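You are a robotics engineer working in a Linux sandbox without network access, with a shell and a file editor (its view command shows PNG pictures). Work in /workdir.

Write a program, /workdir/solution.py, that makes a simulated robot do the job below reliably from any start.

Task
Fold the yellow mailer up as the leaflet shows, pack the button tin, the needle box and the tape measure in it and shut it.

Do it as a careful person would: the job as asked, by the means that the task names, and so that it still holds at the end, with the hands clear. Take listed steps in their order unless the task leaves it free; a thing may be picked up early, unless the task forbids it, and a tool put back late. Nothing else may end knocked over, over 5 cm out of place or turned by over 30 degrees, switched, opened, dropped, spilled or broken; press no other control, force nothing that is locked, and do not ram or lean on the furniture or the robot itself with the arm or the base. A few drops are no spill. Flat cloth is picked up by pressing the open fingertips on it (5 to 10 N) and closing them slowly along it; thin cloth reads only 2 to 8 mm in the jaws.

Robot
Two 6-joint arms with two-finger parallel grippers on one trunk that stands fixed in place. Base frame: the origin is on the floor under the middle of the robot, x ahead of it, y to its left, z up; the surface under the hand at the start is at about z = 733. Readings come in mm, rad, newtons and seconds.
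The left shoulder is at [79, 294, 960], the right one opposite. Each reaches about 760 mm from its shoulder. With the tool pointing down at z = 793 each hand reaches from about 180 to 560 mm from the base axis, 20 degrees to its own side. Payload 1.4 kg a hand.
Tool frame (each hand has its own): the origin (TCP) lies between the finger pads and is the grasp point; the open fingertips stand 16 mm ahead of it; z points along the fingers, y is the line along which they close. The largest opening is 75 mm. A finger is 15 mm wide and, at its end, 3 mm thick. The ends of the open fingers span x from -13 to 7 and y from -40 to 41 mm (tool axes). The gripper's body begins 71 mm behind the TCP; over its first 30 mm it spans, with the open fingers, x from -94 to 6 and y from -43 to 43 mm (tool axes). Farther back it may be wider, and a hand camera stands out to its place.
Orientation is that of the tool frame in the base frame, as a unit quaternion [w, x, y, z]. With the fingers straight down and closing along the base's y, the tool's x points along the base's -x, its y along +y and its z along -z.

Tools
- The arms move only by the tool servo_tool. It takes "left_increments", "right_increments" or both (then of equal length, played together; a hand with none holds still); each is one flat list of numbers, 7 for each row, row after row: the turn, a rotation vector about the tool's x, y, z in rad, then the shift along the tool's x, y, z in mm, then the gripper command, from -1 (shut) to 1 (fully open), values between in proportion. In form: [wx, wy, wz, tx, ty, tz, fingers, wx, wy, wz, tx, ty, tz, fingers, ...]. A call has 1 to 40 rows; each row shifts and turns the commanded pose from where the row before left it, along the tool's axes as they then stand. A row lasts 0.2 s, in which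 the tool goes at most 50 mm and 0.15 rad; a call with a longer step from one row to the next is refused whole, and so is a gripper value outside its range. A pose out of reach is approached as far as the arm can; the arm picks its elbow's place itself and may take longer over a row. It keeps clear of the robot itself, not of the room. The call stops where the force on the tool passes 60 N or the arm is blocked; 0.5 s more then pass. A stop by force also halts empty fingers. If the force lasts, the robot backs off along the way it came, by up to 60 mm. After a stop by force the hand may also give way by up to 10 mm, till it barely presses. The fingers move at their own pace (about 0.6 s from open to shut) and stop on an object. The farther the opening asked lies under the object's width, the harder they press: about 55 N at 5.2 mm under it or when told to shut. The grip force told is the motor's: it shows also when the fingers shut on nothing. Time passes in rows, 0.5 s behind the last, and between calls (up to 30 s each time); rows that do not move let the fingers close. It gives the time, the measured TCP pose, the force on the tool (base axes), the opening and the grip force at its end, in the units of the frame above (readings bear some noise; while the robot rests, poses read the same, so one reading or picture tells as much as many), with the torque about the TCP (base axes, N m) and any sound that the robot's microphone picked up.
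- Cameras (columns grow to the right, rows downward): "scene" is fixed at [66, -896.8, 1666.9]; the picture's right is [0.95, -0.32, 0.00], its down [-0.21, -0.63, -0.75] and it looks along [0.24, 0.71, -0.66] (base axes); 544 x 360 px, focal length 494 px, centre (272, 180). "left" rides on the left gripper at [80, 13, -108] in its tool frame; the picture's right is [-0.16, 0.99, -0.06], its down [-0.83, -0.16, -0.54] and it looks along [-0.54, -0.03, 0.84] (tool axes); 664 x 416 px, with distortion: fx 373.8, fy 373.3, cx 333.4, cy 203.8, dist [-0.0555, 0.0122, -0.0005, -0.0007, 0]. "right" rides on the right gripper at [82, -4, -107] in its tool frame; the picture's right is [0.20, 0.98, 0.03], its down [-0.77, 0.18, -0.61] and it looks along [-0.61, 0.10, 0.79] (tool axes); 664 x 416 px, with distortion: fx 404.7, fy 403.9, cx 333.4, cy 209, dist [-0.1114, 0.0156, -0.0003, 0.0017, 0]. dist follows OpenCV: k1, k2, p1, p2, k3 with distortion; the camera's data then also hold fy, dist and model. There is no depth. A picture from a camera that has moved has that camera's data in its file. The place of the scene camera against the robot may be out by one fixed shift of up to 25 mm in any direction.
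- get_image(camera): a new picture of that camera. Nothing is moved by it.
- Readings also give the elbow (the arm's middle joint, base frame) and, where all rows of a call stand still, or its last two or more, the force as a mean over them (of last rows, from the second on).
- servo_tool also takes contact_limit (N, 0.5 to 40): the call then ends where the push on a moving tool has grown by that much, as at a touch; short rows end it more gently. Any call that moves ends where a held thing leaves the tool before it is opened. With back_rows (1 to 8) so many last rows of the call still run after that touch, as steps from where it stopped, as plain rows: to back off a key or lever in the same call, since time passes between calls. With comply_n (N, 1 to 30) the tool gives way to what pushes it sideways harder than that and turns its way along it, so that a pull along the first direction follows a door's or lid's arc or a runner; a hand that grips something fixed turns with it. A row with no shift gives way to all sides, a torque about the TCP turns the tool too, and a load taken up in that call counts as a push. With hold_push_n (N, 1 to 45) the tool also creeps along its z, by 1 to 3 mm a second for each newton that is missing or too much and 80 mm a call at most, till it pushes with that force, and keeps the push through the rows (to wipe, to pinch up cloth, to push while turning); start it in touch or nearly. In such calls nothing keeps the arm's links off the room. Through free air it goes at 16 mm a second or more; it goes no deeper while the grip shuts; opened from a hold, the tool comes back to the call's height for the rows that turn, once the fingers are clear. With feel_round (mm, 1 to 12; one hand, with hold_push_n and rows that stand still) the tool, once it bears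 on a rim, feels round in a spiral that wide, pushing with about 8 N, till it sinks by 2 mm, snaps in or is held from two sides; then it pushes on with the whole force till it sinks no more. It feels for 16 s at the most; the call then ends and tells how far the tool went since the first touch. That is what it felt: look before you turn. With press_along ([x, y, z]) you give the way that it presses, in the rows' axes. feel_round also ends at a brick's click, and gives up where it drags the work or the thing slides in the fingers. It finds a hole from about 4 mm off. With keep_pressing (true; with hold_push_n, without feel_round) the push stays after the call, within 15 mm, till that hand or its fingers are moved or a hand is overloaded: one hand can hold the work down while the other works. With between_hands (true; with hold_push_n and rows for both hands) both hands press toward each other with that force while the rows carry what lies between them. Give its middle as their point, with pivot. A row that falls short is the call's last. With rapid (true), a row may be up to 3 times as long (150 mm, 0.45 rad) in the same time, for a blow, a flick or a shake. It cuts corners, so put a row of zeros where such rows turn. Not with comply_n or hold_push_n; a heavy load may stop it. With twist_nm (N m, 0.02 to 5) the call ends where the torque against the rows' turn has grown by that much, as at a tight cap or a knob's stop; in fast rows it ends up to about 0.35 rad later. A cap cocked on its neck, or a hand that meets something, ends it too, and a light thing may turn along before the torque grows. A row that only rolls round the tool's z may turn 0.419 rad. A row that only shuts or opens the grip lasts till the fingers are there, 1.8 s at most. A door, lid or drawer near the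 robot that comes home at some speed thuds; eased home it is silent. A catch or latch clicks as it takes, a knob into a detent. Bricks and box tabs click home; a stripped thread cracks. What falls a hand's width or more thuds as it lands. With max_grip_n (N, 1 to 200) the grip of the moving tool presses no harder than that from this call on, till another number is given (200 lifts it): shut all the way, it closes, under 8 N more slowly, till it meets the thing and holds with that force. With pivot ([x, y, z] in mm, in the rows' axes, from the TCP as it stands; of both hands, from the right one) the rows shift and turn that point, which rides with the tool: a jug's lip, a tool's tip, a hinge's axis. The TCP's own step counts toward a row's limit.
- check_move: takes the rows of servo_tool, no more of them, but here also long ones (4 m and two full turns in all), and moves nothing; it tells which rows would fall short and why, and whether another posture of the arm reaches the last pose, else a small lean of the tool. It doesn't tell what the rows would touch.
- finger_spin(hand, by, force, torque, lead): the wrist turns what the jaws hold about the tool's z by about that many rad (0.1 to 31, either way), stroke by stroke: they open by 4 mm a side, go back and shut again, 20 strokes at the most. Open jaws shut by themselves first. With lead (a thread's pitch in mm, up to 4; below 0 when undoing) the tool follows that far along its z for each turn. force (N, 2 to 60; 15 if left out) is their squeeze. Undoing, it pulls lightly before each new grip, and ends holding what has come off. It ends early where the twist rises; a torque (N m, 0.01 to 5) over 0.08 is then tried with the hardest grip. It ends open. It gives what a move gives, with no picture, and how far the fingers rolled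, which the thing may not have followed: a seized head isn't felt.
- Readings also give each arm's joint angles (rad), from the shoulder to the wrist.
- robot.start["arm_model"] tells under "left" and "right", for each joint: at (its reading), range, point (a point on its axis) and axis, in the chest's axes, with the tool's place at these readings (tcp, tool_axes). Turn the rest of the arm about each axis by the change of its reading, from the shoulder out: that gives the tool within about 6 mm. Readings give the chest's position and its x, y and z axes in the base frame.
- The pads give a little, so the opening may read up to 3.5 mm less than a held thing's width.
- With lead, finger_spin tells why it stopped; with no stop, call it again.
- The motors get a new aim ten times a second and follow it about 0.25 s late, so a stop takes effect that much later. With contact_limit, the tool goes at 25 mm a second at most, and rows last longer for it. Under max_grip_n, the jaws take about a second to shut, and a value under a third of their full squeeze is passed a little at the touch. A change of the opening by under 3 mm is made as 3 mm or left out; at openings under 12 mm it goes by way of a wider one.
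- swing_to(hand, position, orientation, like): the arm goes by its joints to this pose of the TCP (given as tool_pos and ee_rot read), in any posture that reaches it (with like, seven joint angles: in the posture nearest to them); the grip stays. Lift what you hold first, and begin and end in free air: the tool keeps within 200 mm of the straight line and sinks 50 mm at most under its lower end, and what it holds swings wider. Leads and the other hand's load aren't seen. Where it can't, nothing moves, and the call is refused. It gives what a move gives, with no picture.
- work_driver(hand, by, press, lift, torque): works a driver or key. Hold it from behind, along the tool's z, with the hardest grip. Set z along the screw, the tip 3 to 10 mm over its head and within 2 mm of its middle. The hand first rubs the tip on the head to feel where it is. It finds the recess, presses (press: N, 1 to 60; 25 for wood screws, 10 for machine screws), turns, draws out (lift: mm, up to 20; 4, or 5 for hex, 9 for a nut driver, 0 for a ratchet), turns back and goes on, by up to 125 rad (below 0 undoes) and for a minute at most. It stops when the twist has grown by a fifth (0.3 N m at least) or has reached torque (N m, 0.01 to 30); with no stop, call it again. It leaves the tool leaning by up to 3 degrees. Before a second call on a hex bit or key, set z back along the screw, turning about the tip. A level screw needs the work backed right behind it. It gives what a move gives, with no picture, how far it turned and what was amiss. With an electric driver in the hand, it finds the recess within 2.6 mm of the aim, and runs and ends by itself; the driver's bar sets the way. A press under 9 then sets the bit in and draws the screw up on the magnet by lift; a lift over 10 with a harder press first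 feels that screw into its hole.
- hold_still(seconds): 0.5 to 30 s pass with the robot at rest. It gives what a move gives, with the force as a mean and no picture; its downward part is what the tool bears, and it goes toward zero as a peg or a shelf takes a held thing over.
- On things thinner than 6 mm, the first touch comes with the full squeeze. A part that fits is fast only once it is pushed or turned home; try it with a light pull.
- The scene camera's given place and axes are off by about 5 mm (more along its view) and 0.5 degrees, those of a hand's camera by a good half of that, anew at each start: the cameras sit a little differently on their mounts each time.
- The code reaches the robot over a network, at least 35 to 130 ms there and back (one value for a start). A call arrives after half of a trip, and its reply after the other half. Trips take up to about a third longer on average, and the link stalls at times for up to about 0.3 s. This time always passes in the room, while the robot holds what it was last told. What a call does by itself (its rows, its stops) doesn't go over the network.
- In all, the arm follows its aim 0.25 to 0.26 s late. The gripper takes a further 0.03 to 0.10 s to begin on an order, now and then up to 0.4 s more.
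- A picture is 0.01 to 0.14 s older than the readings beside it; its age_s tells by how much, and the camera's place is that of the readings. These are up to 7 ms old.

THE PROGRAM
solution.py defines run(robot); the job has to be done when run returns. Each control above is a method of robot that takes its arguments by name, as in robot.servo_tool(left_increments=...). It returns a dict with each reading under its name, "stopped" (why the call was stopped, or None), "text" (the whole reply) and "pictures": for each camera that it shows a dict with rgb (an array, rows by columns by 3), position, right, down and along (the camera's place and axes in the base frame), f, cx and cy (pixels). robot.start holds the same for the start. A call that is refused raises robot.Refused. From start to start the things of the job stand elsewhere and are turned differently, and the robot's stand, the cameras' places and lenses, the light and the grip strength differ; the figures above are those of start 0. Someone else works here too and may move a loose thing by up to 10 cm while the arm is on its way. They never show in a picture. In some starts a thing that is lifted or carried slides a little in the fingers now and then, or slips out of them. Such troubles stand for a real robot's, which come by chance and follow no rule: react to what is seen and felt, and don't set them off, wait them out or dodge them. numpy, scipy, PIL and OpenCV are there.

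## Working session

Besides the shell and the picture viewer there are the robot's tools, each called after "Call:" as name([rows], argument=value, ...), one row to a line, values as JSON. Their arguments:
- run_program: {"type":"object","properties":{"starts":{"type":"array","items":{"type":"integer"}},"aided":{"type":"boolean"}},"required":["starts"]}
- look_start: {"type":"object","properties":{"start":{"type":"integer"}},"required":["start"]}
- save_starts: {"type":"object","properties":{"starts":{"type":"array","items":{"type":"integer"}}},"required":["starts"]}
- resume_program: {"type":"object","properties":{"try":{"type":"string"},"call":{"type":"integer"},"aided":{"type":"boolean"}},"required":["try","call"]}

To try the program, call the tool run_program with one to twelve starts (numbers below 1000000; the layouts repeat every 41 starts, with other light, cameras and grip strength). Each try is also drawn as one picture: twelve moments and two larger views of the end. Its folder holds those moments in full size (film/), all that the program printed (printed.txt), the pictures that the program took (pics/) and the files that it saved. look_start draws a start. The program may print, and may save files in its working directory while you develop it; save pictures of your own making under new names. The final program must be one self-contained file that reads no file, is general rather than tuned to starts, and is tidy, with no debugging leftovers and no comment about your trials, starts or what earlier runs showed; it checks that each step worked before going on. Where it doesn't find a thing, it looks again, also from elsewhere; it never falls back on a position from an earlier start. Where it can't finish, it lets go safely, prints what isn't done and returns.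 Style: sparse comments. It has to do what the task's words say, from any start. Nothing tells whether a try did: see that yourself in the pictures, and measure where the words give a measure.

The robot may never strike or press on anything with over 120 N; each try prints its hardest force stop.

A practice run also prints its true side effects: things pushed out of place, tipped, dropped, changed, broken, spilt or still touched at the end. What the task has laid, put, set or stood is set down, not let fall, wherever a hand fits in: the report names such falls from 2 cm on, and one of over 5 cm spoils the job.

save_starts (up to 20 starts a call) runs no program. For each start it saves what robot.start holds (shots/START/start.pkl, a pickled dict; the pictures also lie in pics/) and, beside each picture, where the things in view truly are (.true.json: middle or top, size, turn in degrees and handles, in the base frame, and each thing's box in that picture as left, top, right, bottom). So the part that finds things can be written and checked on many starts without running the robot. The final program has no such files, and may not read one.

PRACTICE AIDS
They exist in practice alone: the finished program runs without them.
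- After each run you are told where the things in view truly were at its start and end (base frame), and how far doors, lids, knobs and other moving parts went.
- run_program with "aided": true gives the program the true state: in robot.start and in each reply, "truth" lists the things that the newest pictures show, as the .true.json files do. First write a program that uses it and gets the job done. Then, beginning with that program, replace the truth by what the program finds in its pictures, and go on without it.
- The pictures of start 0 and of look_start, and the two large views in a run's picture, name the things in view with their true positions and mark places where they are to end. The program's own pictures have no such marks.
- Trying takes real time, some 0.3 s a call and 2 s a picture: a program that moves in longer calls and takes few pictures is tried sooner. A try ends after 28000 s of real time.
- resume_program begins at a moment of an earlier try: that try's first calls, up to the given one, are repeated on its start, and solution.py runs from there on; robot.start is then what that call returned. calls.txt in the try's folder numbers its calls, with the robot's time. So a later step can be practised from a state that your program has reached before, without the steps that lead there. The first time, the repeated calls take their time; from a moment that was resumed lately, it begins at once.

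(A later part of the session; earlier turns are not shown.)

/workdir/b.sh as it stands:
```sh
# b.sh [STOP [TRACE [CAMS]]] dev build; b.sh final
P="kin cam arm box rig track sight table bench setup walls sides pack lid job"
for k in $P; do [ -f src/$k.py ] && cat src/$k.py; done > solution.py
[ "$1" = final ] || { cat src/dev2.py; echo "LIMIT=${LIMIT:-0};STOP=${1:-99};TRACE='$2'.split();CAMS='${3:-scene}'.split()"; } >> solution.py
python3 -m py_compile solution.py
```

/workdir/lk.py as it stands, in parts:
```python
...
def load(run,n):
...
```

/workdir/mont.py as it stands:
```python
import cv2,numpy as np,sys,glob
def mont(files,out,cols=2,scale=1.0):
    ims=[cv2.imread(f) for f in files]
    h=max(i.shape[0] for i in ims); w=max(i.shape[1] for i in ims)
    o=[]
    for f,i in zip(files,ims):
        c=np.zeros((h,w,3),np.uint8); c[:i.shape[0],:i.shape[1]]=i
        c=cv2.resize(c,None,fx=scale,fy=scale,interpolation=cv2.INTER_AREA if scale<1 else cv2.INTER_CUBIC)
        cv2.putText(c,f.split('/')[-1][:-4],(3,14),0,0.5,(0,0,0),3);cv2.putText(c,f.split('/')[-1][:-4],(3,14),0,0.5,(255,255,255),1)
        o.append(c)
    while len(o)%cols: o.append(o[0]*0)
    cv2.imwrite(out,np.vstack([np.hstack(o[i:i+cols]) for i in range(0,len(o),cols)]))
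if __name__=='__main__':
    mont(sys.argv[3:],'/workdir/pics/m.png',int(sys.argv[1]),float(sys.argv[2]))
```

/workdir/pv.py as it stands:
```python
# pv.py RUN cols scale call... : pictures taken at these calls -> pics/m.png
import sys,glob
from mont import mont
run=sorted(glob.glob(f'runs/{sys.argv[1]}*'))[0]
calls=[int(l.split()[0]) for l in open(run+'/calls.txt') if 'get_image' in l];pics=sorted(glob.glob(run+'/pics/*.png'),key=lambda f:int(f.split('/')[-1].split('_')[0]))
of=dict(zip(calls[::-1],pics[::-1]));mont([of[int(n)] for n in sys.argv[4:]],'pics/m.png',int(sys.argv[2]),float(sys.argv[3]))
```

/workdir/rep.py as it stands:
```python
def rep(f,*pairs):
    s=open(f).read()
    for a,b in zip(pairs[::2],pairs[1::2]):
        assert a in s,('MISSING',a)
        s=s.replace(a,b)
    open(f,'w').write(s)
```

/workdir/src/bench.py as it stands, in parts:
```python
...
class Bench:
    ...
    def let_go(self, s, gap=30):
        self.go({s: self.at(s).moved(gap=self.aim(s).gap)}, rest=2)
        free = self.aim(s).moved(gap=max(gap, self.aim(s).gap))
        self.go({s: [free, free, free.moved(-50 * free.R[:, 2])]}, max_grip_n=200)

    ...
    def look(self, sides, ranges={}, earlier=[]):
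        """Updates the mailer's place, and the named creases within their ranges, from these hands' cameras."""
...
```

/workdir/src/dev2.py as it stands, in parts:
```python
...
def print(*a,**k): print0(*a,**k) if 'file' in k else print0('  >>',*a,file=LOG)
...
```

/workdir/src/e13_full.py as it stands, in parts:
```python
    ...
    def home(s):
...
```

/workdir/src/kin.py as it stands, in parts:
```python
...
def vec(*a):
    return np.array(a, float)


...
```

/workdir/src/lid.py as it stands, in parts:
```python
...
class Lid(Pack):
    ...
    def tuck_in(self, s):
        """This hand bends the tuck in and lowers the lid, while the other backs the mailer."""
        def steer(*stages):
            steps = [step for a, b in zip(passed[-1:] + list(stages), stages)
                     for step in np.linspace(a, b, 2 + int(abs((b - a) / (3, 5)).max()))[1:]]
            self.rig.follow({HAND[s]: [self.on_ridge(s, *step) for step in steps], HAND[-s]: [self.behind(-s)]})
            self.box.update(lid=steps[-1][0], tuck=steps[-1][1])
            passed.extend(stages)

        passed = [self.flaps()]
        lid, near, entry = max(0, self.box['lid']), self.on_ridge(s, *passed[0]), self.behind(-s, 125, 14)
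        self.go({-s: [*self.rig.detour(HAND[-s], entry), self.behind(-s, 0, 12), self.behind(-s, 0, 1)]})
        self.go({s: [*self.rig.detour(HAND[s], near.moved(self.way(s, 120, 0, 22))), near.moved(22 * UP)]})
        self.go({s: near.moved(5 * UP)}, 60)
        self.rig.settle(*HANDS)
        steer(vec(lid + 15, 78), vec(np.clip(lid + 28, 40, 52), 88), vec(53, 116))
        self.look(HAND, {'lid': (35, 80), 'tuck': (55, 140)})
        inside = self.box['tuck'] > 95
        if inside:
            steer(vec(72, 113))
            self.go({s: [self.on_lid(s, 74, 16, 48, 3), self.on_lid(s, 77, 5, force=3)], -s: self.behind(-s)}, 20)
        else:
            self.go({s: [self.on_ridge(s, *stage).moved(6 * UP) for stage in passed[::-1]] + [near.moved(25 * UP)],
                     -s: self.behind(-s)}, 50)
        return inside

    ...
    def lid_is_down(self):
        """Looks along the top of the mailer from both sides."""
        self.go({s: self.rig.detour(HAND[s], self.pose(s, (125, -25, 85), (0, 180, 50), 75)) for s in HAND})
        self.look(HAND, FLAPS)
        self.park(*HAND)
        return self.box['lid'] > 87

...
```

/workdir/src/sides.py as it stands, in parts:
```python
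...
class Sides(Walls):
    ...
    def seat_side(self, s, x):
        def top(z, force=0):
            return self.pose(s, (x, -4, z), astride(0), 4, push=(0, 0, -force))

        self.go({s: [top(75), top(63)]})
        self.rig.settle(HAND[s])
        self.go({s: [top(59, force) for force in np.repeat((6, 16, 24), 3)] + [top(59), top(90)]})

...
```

```bash
cd /workdir && ls runs/109_start2 | grep -v 'look\|^s0'; python3 - <<'E'
import pickle,glob
for r in ('109_start2','109_start39'):
  for f in sorted(glob.glob('runs/%s/look*.pkl'%r)):
    n=int(f[-8:-4])
    if 900<n<1000:
        T=pickle.load(open(f,'rb'))['T']
        print(r,n,{k[14:]:(T[k]['now'],T[k]['n']) for k in T if any(w in k for w in ('lid','tuck','front wall','back wall','inner'))})
E
python3 pv.py 109_start2 3 0.6 941 942 913 960 961 912
```

```text
calls.txt
film
film.png
log.txt
pics
printed.txt
solution.py
109_start2 913 {'right lid wing': (87.8, 913), 'lid': (56.5, 913), 'back wall': (91.4, 913), 'right inner wall': (86.4, 878), 'tuck flap': (111.9, 913), 'left lid wing': (87.8, 913), 'front wall': (90.6, 913), 'left inner wall': (97.0, 913)}
109_start2 938 {'right lid wing': (88.8, 938), 'lid': (88.9, 938), 'back wall': (91.1, 938), 'right inner wall': (86.4, 938), 'tuck flap': (90.7, 938), 'left lid wing': (88.8, 938), 'front wall': (89.3, 938), 'left inner wall': (97.0, 938)}
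109_start2 942 {'right lid wing': (88.8, 942), 'lid': (88.9, 942), 'back wall': (91.1, 942), 'right inner wall': (86.4, 941), 'tuck flap': (90.7, 942), 'left lid wing': (88.8, 942), 'front wall': (89.3, 942), 'left inner wall': (97.0, 942)}
109_start2 957 {'right lid wing': (88.5, 957), 'lid': (80.8, 957), 'back wall': (90.9, 957), 'right inner wall': (86.4, 956), 'tuck flap': (97.1, 957), 'left lid wing': (88.6, 957), 'front wall': (89.4, 957), 'left inner wall': (97.0, 957)}
109_start2 961 {'right lid wing': (88.5, 961), 'lid': (80.8, 961), 'back wall': (90.9, 961), 'right inner wall': (86.4, 956), 'tuck flap': (97.1, 961), 'left lid wing': (88.6, 961), 'front wall': (89.4, 961), 'left inner wall': (97.0, 961)}
109_start2 976 {'right lid wing': (88.6, 976), 'lid': (81.9, 976), 'back wall': (90.8, 976), 'right inner wall': (86.4, 956), 'tuck flap': (96.4, 976), 'left lid wing': (88.6, 976), 'front wall': (89.4, 976), 'left inner wall': (97.0, 976)}
109_start2 980 {'right lid wing': (88.6, 980), 'lid': (81.9, 980), 'back wall': (90.8, 980), 'right inner wall': (86.4, 956), 'tuck flap': (96.4, 980), 'left lid wing': (88.6, 980), 'front wall': (89.4, 980), 'left inner wall': (97.0, 980)}
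109_start2 995 {'right lid wing': (88.6, 995), 'lid': (81.9, 995), 'back wall': (90.8, 995), 'right inner wall': (86.4, 994), 'tuck flap': (96.4, 995), 'left lid wing': (88.6, 995), 'front wall': (89.4, 995), 'left inner wall': (97.0, 995)}
109_start2 999 {'right lid wing': (88.6, 999), 'lid': (81.9, 999), 'back wall': (90.8, 999), 'right inner wall': (86.4, 994), 'tuck flap': (96.4, 999), 'left lid wing': (88.6, 999), 'front wall': (89.4, 999), 'left inner wall': (97.0, 999)}
109_start39 909 {'lid': (90.8, 909), 'front wall': (89.1, 909), 'back wall': (91.3, 904), 'left lid wing': (88.9, 909), 'tuck flap': (88.7, 909), 'right lid wing': (88.9, 909), 'right inner wall': (86.5, 909), 'left inner wall': (86.6, 909)}
109_start39 913 {'lid': (90.8, 913), 'front wall': (89.1, 913), 'back wall': (91.3, 904), 'left lid wing': (88.9, 913), 'tuck flap': (88.7, 913), 'right lid wing': (88.9, 913), 'right inner wall': (86.5, 913), 'left inner wall': (86.6, 913)}
```

View /workdir/pics/m.png

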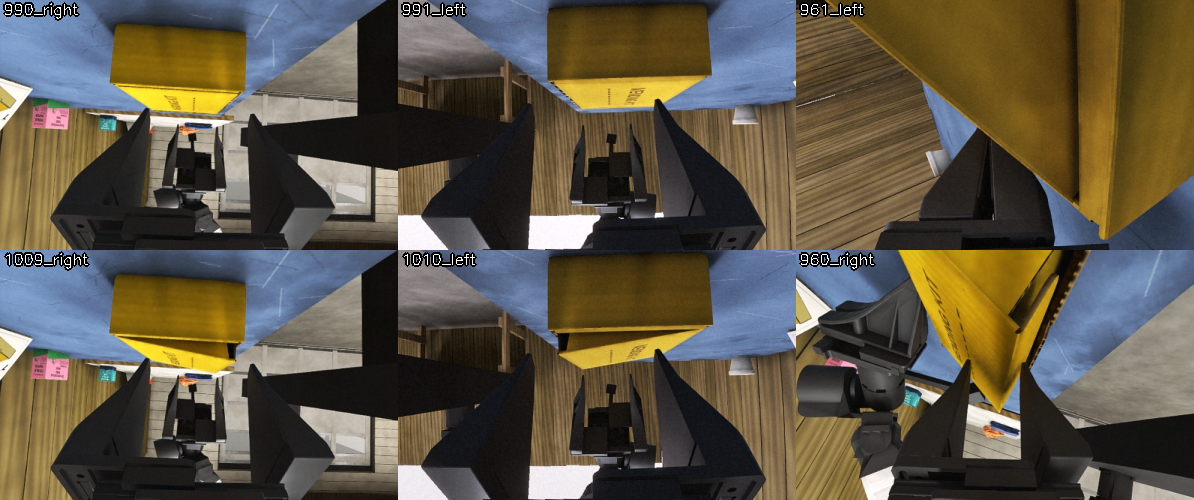

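```bash
cd /workdir && python3 - <<'E'
from rep import rep
rep('src/lid.py','''        steer(vec(lid + 15, 78), vec(np.clip(lid + 28, 40, 52), 88), vec(53, 116))
''','''        ajar = max(53, lid + 2)
        steer(vec(min(lid + 15, ajar), 78), vec(np.clip(lid + 28, 40, ajar), 88), vec(ajar, 116))
''','''            steer(vec(72, 113))
''','''            # A tuck that is bent farther than it must be loses its spring.
            steer(vec(ajar + 2, 109), vec(67, 106), vec(72, 100))
''','''return self.box['lid'] > 87''','''return self.box['lid'] > 85.5''')
E
cat > fin.py <<'E'
import pickle,glob,sys
for r in sorted(glob.glob('runs/%s*_start*'%sys.argv[1])):
    fs=sorted(glob.glob(r+'/look*.pkl'))
    if not fs: continue
    T=pickle.load(open(fs[-1],'rb'))['T']
    print(r[5:],{''.join(w[0] for w in k[14:].split()):round(T[k]['now']) for k in T if 'now' in T[k] and 'mailer' in k and abs(T[k]['now']-90)>4.5})
E
python3 fin.py 107; python3 fin.py 109; cat src/sides.py
```

```text
107_start0 {'liw': 85, 'rwt': 81, 'riw': 99}
107_start1 {'rwt': 81, 'riw': 98, 'llw': 0, 'l': -1, 'tf': 0, 'rlw': 0}
107_start2 {'rlw': -1, 'l': -5, 'riw': 72, 'rwt': 36, 'row': 47, 'tf': 0, 'llw': 0, 'lbe': 103, 'low': 1, 'lwt': 0, 'fw': 80, 'liw': 0}
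107_start3 {'row': 50, 'lfe': 79, 'rwt': 43, 'liw': 0, 'lwt': 0, 'fw': 82, 'low': 0, 'riw': 69, 'rlw': 1, 'l': -1, 'tf': 0, 'llw': 0}
107_start39 {'l': -1, 'fw': 81, 'llw': 0, 'tf': 0, 'rlw': 0, 'lfe': 83, 'rbe': 82, 'row': 46, 'rwt': 33, 'riw': 72, 'low': 0, 'lwt': 0, 'liw': 0}
107_start4 {'low': 7, 'lbe': 84, 'lwt': 0, 'rfe': 79, 'liw': 0, 'fw': 82, 'llw': 0, 'l': -4, 'row': 41, 'tf': 0, 'riw': 76, 'rwt': 23, 'rlw': 0}
107_start8 {'fw': 81, 'liw': 0, 'lwt': 0, 'row': 51, 'low': 1, 'rwt': 37, 'riw': 73, 'rlw': 6, 'llw': 0, 'l': -2, 'tf': 0}
107_start9 {}
109_start1 {}
109_start10 {'rlw': -1, 'l': -1, 'tf': 0, 'llw': 0, 'lwt': 83, 'liw': 96}
109_start11 {'rwt': 82, 'riw': 98, 'lwt': 81, 'liw': 98}
109_start2 {'l': 83, 'tf': 96, 'lwt': 82, 'liw': 97}
109_start3 {}
109_start39 {}
109_start4 {'lwt': 80, 'liw': 99, 'llw': 0, 'l': 0, 'tf': 0, 'riw': 108, 'rwt': 70, 'rlw': 0}
109_start5 {'bw': 0, 'l': 0, 'llw': 0, 'lbe': 0, 'tf': 0, 'rlw': 0, 'low': 0, 'rbe': 0, 'lwt': 0, 'liw': 0, 'row': 0, 'fw': 0, 'lfe': 0, 'rfe': 0, 'rwt': 0, 'riw': 0}
109_start6 {}
109_start8 {'rwt': 80, 'riw': 99}


ROLL = ' outer', ' top', ' inner'


def rolled(wall, curl, r):
    """A point on the outside of the right inner wall, and that wall's axes."""
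    R, t = fold({'right outer': wall, 'right top': 0.8 * curl, 'right inner': 0.2 * curl})['right inner']
    return R @ vec(160.1 + r, -3, -1.5) + t, R


def astride(tilt):
    """Tool axes with the pads along the right wall, pointing in by this tilt and leaning away from the lid."""
    return ry(tilt) @ stance(-90, 90, 27)


class Sides(Walls):
    """Rolls the side walls over the ears and locks their tabs in the slots."""

    def braced(self, s, force):
        return self.aim(s).moved(push=self.way(s, -force, 0, -16))

    def prop_back(self, s):
        """Holds the back wall upright, and the mailer down, by a back ear."""
        pinch = self.take_ear(s, 25, 27)
        self.go({s: [self.swung(pinch, (0, 59, 1.5), rx(a), (0, 0, -min(2 + a / 3, 9)))
                     for a in np.linspace(0, 91 - self.box['back'], 8)]}, 50)
        self.go({s: self.aim(s).moved(push=-16 * UP)})
        self.box['back'] = 90

    def clamp_side(self, s):
        def pinch(z, gap, force=0):
            return self.pose(s, (95, 0.45 * (25 - z), z), (-90, 90, 26), gap, push=(0, 0, -force))

        self.go({s: [pinch(85, 36), pinch(25, 36)]})
        if not 5 < self.grip(s) < 14:
            raise Trouble('the side wall is not in the fingers')
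        self.go({s: pinch(25, 0, 16)})

    def raise_side(self, s):
        """Lifts the wall by its edge on the lower finger, and starts its curl."""
        def under(wall, curl, force=0.0):
            edge, R = rolled(wall, curl, 51.6)
            p = edge - ry(-max(45, wall + curl)) @ vec(16, 3, 0)
            return self.pose(s, p, astride(45), 44, (1, 0, 0), force * R[:, 2])

        wall, holding = self.box[HAND[s] + ' outer'], self.aim(-s)
        start = under(max(10, wall - 8), 0)
        if wall < 20:
            # Tipping the whole blank a little lifts the flat wall's edge over the fingertip.
            self.go({-s: self.swung(holding, (-98 * s, 0, 0), ry(-5 * s), (0, 0, -10))})
        self.go({s: [start.moved(self.way(s, 30, 0, 70)), start.moved(self.way(s, 30, 0, 0)), start]})
        self.go({s: under(max(14, wall), 8, 0.5), -s: holding}, 50)
        self.go({s: [under(a, 18 + a / 11, 1 + a / 110) for a in np.linspace(max(25, wall), 90, 5)]}, 70)
        self.go({s: [under(90, 50, 3), under(90, 80, 3.6)], -s: self.braced(-s, 2)}, 50)
        self.rig.wait(5)
        self.go({s: [under(90, 50, 1), under(75, 32), under(55, 26), under(55, 26).moved(self.way(s, 45, 0, 35))],
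                 -s: holding}, 70)
        self.box.update({HAND[s] + part: a for part, a in zip(ROLL, (52, 42, 3))})

    def roll_side(self, s):
        """The upper finger rolls the inner wall over while the lower one keeps the outer wall upright."""
        def upper(wall, curl, force=0.0):
            return self.pose(s, rolled(wall, curl, 18)[0] + 2 * UP, astride(50), 42, (-1, 0, 0), (-force, 0, 0))

        def lower(z, tilt, gap):
            return self.pose(s, (100, -3, z), astride(tilt), gap, (1, 0, 0), (-tilt / 20, 0, 0))

        wall, top, inner = (self.box[HAND[s] + part] for part in ROLL)
        curl = np.clip(top + inner, 50, 80)
        start = upper(wall - 12, curl)
        self.go({s: [start.moved(self.way(s, 35, 0, 75)), start.moved(self.way(s, 35, 0, 15)), start]})
        self.go({s: [upper(a, curl, a / 36) for a in np.linspace(wall, 90, 4)],
                 -s: [self.braced(-s, force) for force in (0, 1, 2)]}, 50)
        way = [upper(90, a, 2.5) for a in np.arange(curl + 15, 80, 15)] + [lower(*step) for step in (
            (30, 50, 42), (25, 42, 40), (22, 33, 38), (19, 22, 35), (16, 11, 32), (12, 0, 30))]
        self.rig.bear(HAND[s], [(pose, -UP) for pose in way], 4, 12, 40)
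        down = self.at(s).p[2] < way[-1].p[2] + 10
        self.go({s: self.at(s).moved(gap=30), -s: self.braced(-s, 0)}, 40)
        if not down:
            self.grip(s, 50)
            self.go({s: upper(60, 30).moved(gap=50)}, 60)
        return down

    def lock_side(self, s):
        """Closes the doubled wall in small steps, so that its tabs come to rest over their slots and drop in."""
        def pinch(z, gap, force=0):
            return self.pose(s, (95, -3, z), astride(0), gap, push=(0, 0, -force))

        clicks = self.rig.clicks
        self.go({s: pinch(11, 30)}, 40, rest=1)
        for gap in np.arange(12.5, 8, -0.7):
            self.grip(s, gap + 4)
            self.grip(s, gap)
            if self.rig.clicks > clicks:
                break
        else:
            self.grip(s, 14)
            self.go({s: pinch(19, 14)}, 40, rest=1)
            self.grip(s, force=10)
            self.go({s: pinch(19, 0, 22)}, rest=4)
        self.let_go(s, 35)

    def seat_side(self, s, x):
        def top(z, force=0):
            return self.pose(s, (x, -4, z), astride(0), 4, push=(0, 0, -force))

        self.go({s: [top(75), top(63)]})
        self.rig.settle(HAND[s])
        self.go({s: [top(59, force) for force in np.repeat((6, 16, 24), 3)] + [top(59), top(90)]})

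    def fold_side(self, s):
        creases, front = {HAND[s] + part: (0, 90) for part in ROLL}, {'front': (70, 100)}
        self.centre_tray({'back': (20, 95), **front})
        if self.box[HAND[-s] + ' outer'] > 80:
            self.clamp_side(-s)
        else:
            self.prop_back(-s)
        clicks, presses = self.rig.clicks, 0
        for _ in range(10):
            self.look([s], creases)
            wall, *curl = (self.box[name] for name in creases)
            if wall > 72 and sum(curl) > 135:
                self.box.update(dict.fromkeys([*creases, HAND[s] + ' back ear', HAND[s] + ' front ear'], 90))
                if presses >= (1 if self.rig.clicks >= clicks + 2 else 5):
                    return self.let_go(-s, 36)
                self.look([s], front)
                self.seat_side(s, (94.5, 92.5, 96.5, 90.5, 94)[presses])
                presses += 1
            elif wall < 25 or sum(curl) < 12:
                self.raise_side(s)
            elif self.roll_side(s):
                self.lock_side(s)
                presses = 0
            self.park(s)
        raise Trouble('the %s side wall does not lock' % HAND[s])
```

```bash
cd /workdir && for s in 11 8 1; do echo "== $s"; awk '/^CK 9/{f=1} /^CK 11/{f=0} f' runs/109_start$s/log.txt | grep -v 'raise_side\|bear' | sed 's/A click is heard.*/click/; s/ [rl] e(.*//' | cut -c1-130 ; done; grep -A8 "def seat_side" runs/109_start1/solution.py; grep "self.seat_side" runs/109_start1/solution.py
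```

```text
== 11
CK 9 sweep_front_ear -1 call 404
 409  627s look_round 885 0.88: f=87~87 b=~40 box(402,2,-89) err(2,1,0)
 416  639s fold_side 345 0.78: b=90 Ro=~-1 Rt=~1 Ri=~0 LbE=88 box(399,3,-88) err(1,0,-1)
 452  671s fold_side 350 0.81: Ro=~54 Rt=43~42 Ri=2~2 box(397,4,-87) err(0,-1,0)
  ! 469 ['stopped in row 2 (right hand): the held thing left the tool; the commanded pose is now the measured one']
  ! 476 ['stopped in row 3 (right hand): the held thing left the tool; the commanded pose is now the measured one']
      resync right (-2,-1,0) (1,1,0)
 495  733s fold_side 361 0.84: Ro=~88 Rt=80~89 Ri=~90 box(397,7,-87) err(0,4,-1)
 497  736s fold_side 363 0.84: f=87~87 box(397,7,-87) err(0,4,-1)
  ! 503 ['heard: click, click']
 507  750s fold_side 388 0.86: Ro=~89 Rt=81~95 Ri=~94 LbE=83 box(397,-5,-85) err(2,3,-1)
 511  758s fold_side: box(397,-5,-85) err(2,4,0)
CK 10 fold_side 1 call 511
      resync left (-2,2,-3) (-1,4,1)
 518  766s look_round 859 0.84: f=~88 b=~91 Ro=90 Ri=98 box(397,-9,-85) err(1,1,0)
 523  774s fold_side 347 0.82: Lo=~-1 Lt=~-0 Li=~-1 box(396,-9,-85) err(0,-2,-1)
 559  806s fold_side 306 0.83: Lo=~53 Lt=46~47 Li=2~1 box(397,-9,-86) err(0,0,-1)
  ! 572 ['stopped in row 2 (left hand): the held thing left the tool; the commanded pose is now the measured one']
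  ! 579 ['stopped in row 2 (left hand): the held thing left the tool; the commanded pose is now the measured one']
  ! 582 ['stopped in row 4 (left hand): the held thing left the tool; the commanded pose is now the measured one']
      resync left (0,0,0) (0,0,0)
 599  867s fold_side 334 0.76: Lo=~79 Lt=80~90 Li=~85 box(400,-14,-86) err(1,-4,-1)
 601  869s fold_side 326 0.80: f=88~87 box(400,-14,-86) err(1,-4,0)
  ! 606 ['heard: click, click']
 610  883s fold_side 331 0.81: Lo=~88 Lt=81~90 Li=~70 box(399,-6,-85) err(3,-2,0)
 614  890s fold_side: box(399,-6,-85) err(4,-2,0)
== 8
CK 9 sweep_front_ear -1 call 381
 386  594s look_round 950 0.93: f=87~88 b=~38 box(403,0,-91) err(1,-2,0)
 393  607s fold_side 383 0.85: b=91 Ro=~-1 Rt=~2 Ri=-0~-1 box(404,-1,-90) err(1,-2,-1)
 429  639s fold_side 361 0.88: Ro=~54 Rt=44~43 Ri=2~2 box(400,0,-90) err(-1,-1,0)
  ! 445 ['stopped in row 2 (right hand): the held thing left the tool; the commanded pose is now the measured one']
  ! 447 ['stopped in row 1 (right hand): the held thing left the tool; the commanded pose is now the measured one']
      resync right (-2,-2,1) (1,1,0)
 472  702s fold_side 397 0.82: Ro=~89 Rt=80~95 Ri=~94 RfE=90 box(403,2,-89) err(0,3,0)
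 474  705s fold_side 377 0.85: f=88~88 box(403,2,-89) err(0,2,-1)
  ! 480 ['heard: click, click']
 484  719s fold_side 373 0.87: Ro=~88 Rt=80~92 Ri=~90 LbE=86 LfE=88 box(407,-2,-88) err(1,0,0)
 488  726s fold_side: LfE=92 box(407,-2,-88) err(2,1,-1)
CK 10 fold_side 1 call 488
      resync left (2,1,-3) (-1,3,1)
 495  735s look_round 897 0.90: f=88~89 b=~91 Ro=90 Ri=99 box(405,-5,-87) err(1,-1,0)
 500  743s fold_side 350 0.86: Lo=~0 Lt=~-1 Li=0~-1 box(405,-5,-87) err(0,-3,0)
 536  775s fold_side 316 0.82: Lo=~53 Lt=49~51 Li=2~-1 box(404,-5,-88) err(0,-1,0)
  ! 552 ['stopped in row 2 (left hand): the held thing left the tool; the commanded pose is now the measured one']
      resync left (0,0,1) (0,0,0)
 578  836s fold_side 335 0.77: Lo=~79 Lt=79~89 Li=~86 LfE=90 box(406,-8,-88) err(1,-5,0)
 580  839s fold_side 338 0.82: f=88~88 box(405,-7,-88) err(0,-4,0)
  ! 586 ['heard: click, click']
 590  854s fold_side 321 0.75: Lo=90~79 Lt=93~89 Li=~86 box(407,-7,-87) err(2,-4,0)
 594  861s fold_side: box(407,-7,-87) err(2,-4,0)
== 1
CK 9 sweep_front_ear -1 call 378
 383  580s look_round 919 0.89: f=87~87 b=~40 box(405,0,-91) err(2,0,0)
 390  592s fold_side 394 0.87: b=90 Ro=~-1 Rt=-0~-0 Ri=~-0 LbE=88 box(406,-1,-90) err(1,2,0)
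 426  623s fold_side 351 0.85: Ro=~54 Rt=50~50 Ri=2~2 box(406,-3,-89) err(0,1,0)
  ! 442 ['stopped in row 2 (right hand): the held thing left the tool; the commanded pose is now the measured one']
  ! 444 ['stopped in row 2 (right hand): the held thing left the tool; the commanded pose is now the measured one']
  ! 445 ['heard: click, click']
      resync right (-1,0,1) (0,0,0)
 453  660s fold_side 393 0.87: Ro=~88 Rt=80~89 Ri=~90 RfE=90 box(403,2,-91) err(1,3,0)
 455  663s fold_side 389 0.86: f=88~89 box(402,2,-91) err(1,3,0)
 465  677s fold_side 387 0.84: Ro=~88 Rt=93~95 Ri=~94 box(404,0,-91) err(2,2,0)
 469  684s fold_side: box(404,0,-91) err(2,3,1)
CK 10 fold_side 1 call 469
      resync left (-2,3,-7) (-1,5,0)
 476  693s look_round 912 0.88: f=88~88 b=~91 Ro=90 Ri=86 box(404,-3,-91) err(2,0,1)
 481  701s fold_side 352 0.86: Ri=88 Lo=~0 Lt=-0~0 Li=-0~0 box(402,-1,-91) err(0,-1,0)
 517  732s fold_side 340 0.84: Lo=~54 Lt=46~48 Li=2~-3 box(403,0,-91) err(1,0,0)
  ! 533 ['stopped in row 2 (left hand): the held thing left the tool; the commanded pose is now the measured one']
  ! 535 ['stopped in row 2 (left hand): the held thing left the tool; the commanded pose is now the measured one']
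  ! 538 ['heard: click, click']
      resync left (1,2,1) (0,0,0)
 546  771s fold_side 344 0.83: Lo=~88 Lt=80~87 Li=99~75 LfE=90 box(405,-3,-91) err(1,-3,0)
 548  774s fold_side 343 0.83: f=89~88 box(405,-3,-91) err(1,-3,0)
 557  788s fold_side 338 0.85: Lo=90~88 Lt=94~91 Li=~90 box(407,-3,-91) err(3,-2,0)
 561  795s fold_side: box(407,-3,-91) err(6,-4,1)
    def seat_side(self, s):
        def top(z, force=0):
            return self.pose(s, (90.5, -4, z), astride(0), push=(0, 0, -force))

        self.go({s: [top(75), top(63)]})
        self.rig.settle(HAND[s])
        self.go({s: [top(59, force) for force in np.repeat((6, 16, 24), 3)] + [top(59), top(90)]})

    def fold_side(self, s):
                self.seat_side(s)
```

```bash
cd /workdir && for s in 109_start2 109_start10 107_start0 107_start1 109_start3 109_start39 109_start6 107_start9; do echo -n "$s: "; awk '/^CK 9/{f=1} /^CK 11/{f=0} f' runs/$s/log.txt | grep 'click\|fold_side.*[RL]t=[6-9]' | sed -E "s/.*! ([0-9]+) .*click.*/\1click/; s/^ *([0-9]+) .*([RL]t=[0-9]+).*box(\([^)]*\)) err(\([^)]*\)).*/\1:\2\3\4/" | tr '\n' ' '; echo; done
```

```text
109_start2: 497click 506:Rt=81(392,12,-100)(0,3,1) 518:Rt=93(393,11,-100)(1,2,1) 616click 625:Lt=80(405,0,-90)(0,-1,0) 637:Lt=82(400,9,-89)(1,-1,1) 
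109_start10: 534click 543:Rt=81(393,6,-92)(0,3,0) 555:Rt=93(394,4,-92)(1,2,0) 648click 656:Lt=81(405,2,-91)(1,-3,0) 668:Lt=83(399,13,-89)(2,0,0) 
107_start0: 439:Rt=77(406,5,-90)(0,3,0) 447click 451:Rt=80(409,3,-89)(0,3,0) 491click 499:Lt=80(407,-7,-88)(0,-2,-1) 511:Lt=94(408,-6,-88)(1,-1,-1) 
107_start1: 425:Rt=77(404,2,-90)(0,4,0) 433click 437:Rt=80(408,0,-88)(1,3,1) 506:Lt=79(404,-1,-88)(2,-2,1) 513click 517:Lt=94(406,1,-87)(3,0,1) 
109_start3: 509:Rt=77(403,6,-87)(0,4,0) 521:Rt=80(405,5,-87)(1,2,0) 529click 533:Rt=90(405,4,-88)(1,2,0) 615click 623:Lt=82(407,2,-88)(1,-2,-1) 635:Lt=93(409,3,-88)(3,-2,0) 
109_start39: 489click 497:Rt=80(400,14,-96)(-1,2,-1) 507:Rt=94(402,13,-96)(2,1,-1) 603click 612:Lt=81(405,0,-91)(0,-3,-1) 622:Lt=93(406,1,-91)(1,-3,-1) 
109_start6: 461click 469:Rt=81(384,22,-101)(1,3,0) 481:Rt=93(386,21,-101)(2,2,0) 582click 591:Lt=81(406,-6,-91)(0,-2,0) 603:Lt=93(407,-5,-90)(2,-1,0) 
107_start9: 463:Rt=76(400,2,-89)(-1,4,0) 475:Rt=79(405,-2,-87)(1,3,0) 483click 487:Rt=88(405,-2,-87)(1,2,0) 532click 540:Lt=80(406,-8,-87)(0,-2,0) 552:Lt=93(407,-8,-87)(2,-2,0) 
```

```bash
cd /workdir && python3 - <<'E'
from rep import rep
rep('src/sides.py','''                if presses >= (1 if self.rig.clicks >= clicks + 2 else 5):
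                    return self.let_go(-s, 36)
                self.look([s], front)
                self.seat_side(s, (94.5, 92.5, 96.5, 90.5, 94)[presses])
                presses += 1
''','''                if presses == 6 or since_click == 2:
                    return self.let_go(-s, 36)
                # The tabs click before they are right home.
                since_click += self.rig.clicks >= clicks + 2
                self.look([s], front)
                self.seat_side(s, (94.5, 93, 96, 91.5, 94, 93)[presses])
                presses += 1
''','''clicks, presses = self.rig.clicks, 0''','''clicks, presses, since_click = self.rig.clicks, 0, 0''')
E
LIMIT=1300 sh b.sh 99; cat src/walls.py
```

```text
class Walls(Setup):
    """Folds the tray. A crease springs back by about a third, so each is bent well past where it is to stand."""

    def hold(self, s, x, y, axes, gap=0, push=(0, 0, -20)):
        self.lift(s)
        self.go({s: [self.pose(s, (x, y, z), axes, gap) for z in (93, 11)]})
        self.go({s: [self.pose(s, (x, y, 4), axes, gap, push=force) for force in ((0, 0, 0), push * UP, push)]}, 30)

    def crease_back_ear(self, s):
        ear, upright, most = HAND[s] + ' back ear', (-90, 180, 7), 148

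        def rim(x, z, push=(0, 0, 0)):
            return self.pose(s, (x, 81, z), upright, 60, (1, 0, 0), push)

        def prying(a, force):
            (c, n), lift = cs(a), min(a / 25, 1)
            return rim(95 + 54 * c, 1 + 54 * n, (-force * c - lift * n, 0, lift * c - force * n))

        def face(a, force=0.0):
            (c, n), over = cs(a), np.clip((a - 70) / 50, 0, 1)
            return self.pose(s, (95 + 36 * c + 1.5 * n, 81, 1.5 + 36 * n - 1.5 * c), (-90, 180, 7 + 15 * over),
                             45 - 10 * over, (1, 0, 0), (-force * n, 0, force * c))

        self.find_mailer({ear: (0, 120)})
        self.hold(-s, 28, 81, (0, 170, 33))
        for force in (6, 8, 4.5, 7, 9):
            self.go({s: rim(159, 70)})
            self.look([s], {ear: (0, 120)})
            if self.box[ear] < 25:
                self.go({s: rim(154, 8)})
                self.go({s: [rim(153, 0, (0, 0, -2)), rim(149, 0, (-2, 0, -4)), rim(149, 0, (-force, 0, -4))]}, 25)
                self.go({s: [prying(a, force) for a in np.linspace(0, 30, 5)]}, 50, rest=1)
                self.go({s: [rim(130, 28, (-2, 0, 0)), face(70, 2.2)]}, 50)
            else:
                self.go({s: [rim(159, 28), face(70)]}, 60)
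            self.go({s: [face(a, 2.2) for a in np.linspace(90, most, 4)]}, 50)
            self.rig.wait(6)
            self.go({s: [face(110), face(80), face(80).moved(50 * UP), rim(159, 90)]}, 70)
            self.look([s], {ear: (0, 120)})
            if self.box[ear] > 85:
                return self.park(-s)
            if self.box[ear] > 50:
                most = min(170, most + (95 - self.box[ear]) / 0.7)
        raise Trouble('the %s does not stand up' % ear)

    def take_ear(self, s, r=19, out=None):
        """Pinches a back ear, as a handle for the back wall."""
        def pinch():
            (c, n), t = cs(self.box['back']), out or 24 + self.box['back'] / 9
            return self.pose(s, (95, 59 + r * c - t * n, 1.5 + r * n + t * c), (-90, 90, 3), 30)

        self.go({s: pinch().moved(self.way(s, 0, -self.box['back'] / 3, 60))})
        self.go({s: pinch()})
        if not 0.8 < self.grip(s) < 7:
            raise Trouble('the back ear is not in the fingers')
        return self.aim(s)

    def raise_back(self, s):
        self.find_mailer({'back': (0, 90)})
        self.hold(-s, 15, 8, (0, 175, 33))
        for _ in range(6):
            start = self.box['back']
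            if start > 36:
                return self.park(-s)
            pinch = self.take_ear(s)
            self.go({s: [self.swung(pinch, (0, 59, 1.5), rx(a), rx(start + a) @ vec(0, -0.8, 0.5) * min(a / 5, 4))
                         for a in np.linspace(0, 50, 8)]}, 60)
            self.rig.wait(5)
            self.go({s: [self.swung(pinch, (0, 59, 1.5), rx(a)) for a in (35, 17)]}, 60)
            self.let_go(s)
            self.park(s)
            self.look([s], {'back': (0, 90)})
        raise Trouble('the back wall does not stand up')

    def advance(self):
        """Carries the mailer ahead by both back ears, to make room for the work on the front wall."""
        goal = self.berth(max(WORK + 30, self.table.front + 110))
        if goal['x'] - self.box['x'] > 8 or abs(self.box['yaw'] + 90) > 12:
            pinches = {s: self.take_ear(s) for s in HAND}
            shift, twist = origin(goal) - origin(self.box), rz(-90 - self.box['yaw'])
            self.go({s: self.swung(pinch, (0, 0, 0), twist).moved(shift) for s, pinch in pinches.items()}, 40, rest=2)
            self.box = goal
            for s in HAND:
                self.let_go(s)
            self.find_mailer({'back': (10, 90)})

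    def start_front(self, s):
        """Holds the front wall down and tips the rest up, so that a finger fits under the wall afterwards."""
        for _ in range(3):
            self.find_mailer({'front': (0, 60), 'back': (10, 90)})
            if self.box['front'] > 11:
                return
            self.advance()
            self.hold(-s, 10, -90, (0, 170, 33))
            pinch = self.take_ear(s)
            self.go({s: [self.swung(pinch, (0, -59, 1.5), rx(a), rx(a) @ vec(0, -0.4, 0.9) * min(a / 8, 2.3))
                         for a in np.linspace(0, 50, 8)]}, 70)
            self.rig.wait(5)
            self.go({s: [self.swung(pinch, (0, -59, 1.5), rx(a)) for a in (35, 20)]}, 60)
            self.lift(-s, 70)
            self.go({s: pinch}, 60)
            self.let_go(s)
        raise Trouble('the front wall stays flat')

    def raise_front(self, s):
        def face(a, r=44):
            c, n = cs(a)
            axes = 0, np.interp(a, (50, 110), (90, 115)), 38
            return self.pose(s, (22, -59 - r * c - 4 * n, 1.5 + r * n - 4 * c), axes), self.way(s, 0, n, c)

        most = 154
        self.find_mailer({'front': (0, 100)})
        for n in range(4):
            start = self.box['front']
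            under = max(8, start - 25)
            self.go({s: [face(under, 62)[0].moved(90 * UP), face(under, 62)[0], face(under + 1, 48)[0]]})
            self.hold(-s, 0, 37, (0, 180, 42), 32, (0, -3, -26))
            self.rig.bear(HAND[s], [face(a) for a in np.linspace(start, most, 8)], 2)
            self.rig.wait(6)
            self.go({s: [face(a)[0] for a in (110, 85, 60)]}, 60)
            self.park(s)
            self.find_mailer({'front': (0, 110), 'back': (10, 90)})
            # A wall that leans out lifts its ears, and the side walls then don't close over them.
            if self.box['front'] > 84 - n:
                return
            if self.box['front'] > 50:
                most = min(163, most + (87 - self.box['front']) / 0.6)
        raise Trouble('the front wall does not stand up')

    def on_front(self, s, z=25, gap=0, force=0):
        return self.pose(s, (49 + 0.3 * (z - 25), -60.5, z), (0, 180, 34), gap, push=(0, 0, -force))

    def clamp_front(self, s, force):
        self.lift(s)
        self.go({s: [self.on_front(s, 100, 44), self.on_front(s, 25, 44)]})
        if not 0.8 < self.grip(s) < 7:
            raise Trouble('the front wall is not in the fingers')
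        self.go({s: self.on_front(s, force=force)})

    def centre_tray(self, ranges={}):
        """Finds the tray, and brings it back before the robot by its front wall if it has strayed."""
        for _ in range(3):
            fit = self.find_mailer(ranges)
            goal = self.berth(max(WORK, self.table.front + 72))
            if self.box['lid'] > 14 or (abs(origin(goal) - origin(self.box)).max() < 13 and abs(self.box['yaw'] + 90) < 5):
                return fit
            s = 1 if self.box['yaw'] + 90 + self.box['y'] / 3 < 0 else -1
            self.clamp_front(s, 0)
            self.box = goal
            self.go({s: self.on_front(s)}, 60, rest=1)
            self.rig.settle(HAND[s], within=3)
            self.let_go(s)
        return self.find_mailer(ranges)

    def sweep_front_ear(self, s):
        def face(a, force=0.0):
            c, n = cs(a)
            return self.pose(s, (95 + 27 * c + 7 * n, -59.5 + 27 * n - 7 * c, 36), (np.clip(a - 185, -150, -95), 0, 0),
                             push=(-force * n, force * c, 0))

        ear, most = HAND[s] + ' front ear', 137
        self.centre_tray({'front': (50, 110), ear: (-35, 120)})
        self.clamp_front(-s, 18)
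        for _ in range(4):
            self.look([s], {'front': (70, 100)})
            start = self.box[ear]
            self.go({s: [face(start - 25).moved(60 * UP), face(start - 25)]})
            self.go({s: [face(a, min((a - start) / 20, 2.5)) for a in np.linspace(start, most, 8)]}, 60)
            self.rig.wait(6)
            self.go({s: [face(110), face(70), face(70).moved(50 * UP)]}, 70)
            self.park(s)
            self.look([s], {ear: (-35, 130)})
            if self.box[ear] > 78:
                return self.let_go(-s)
            if self.box[ear] > 50:
                most = min(165, most + (88 - self.box[ear]) / 0.7)
        raise Trouble('the %s does not stay in' % ear)
```

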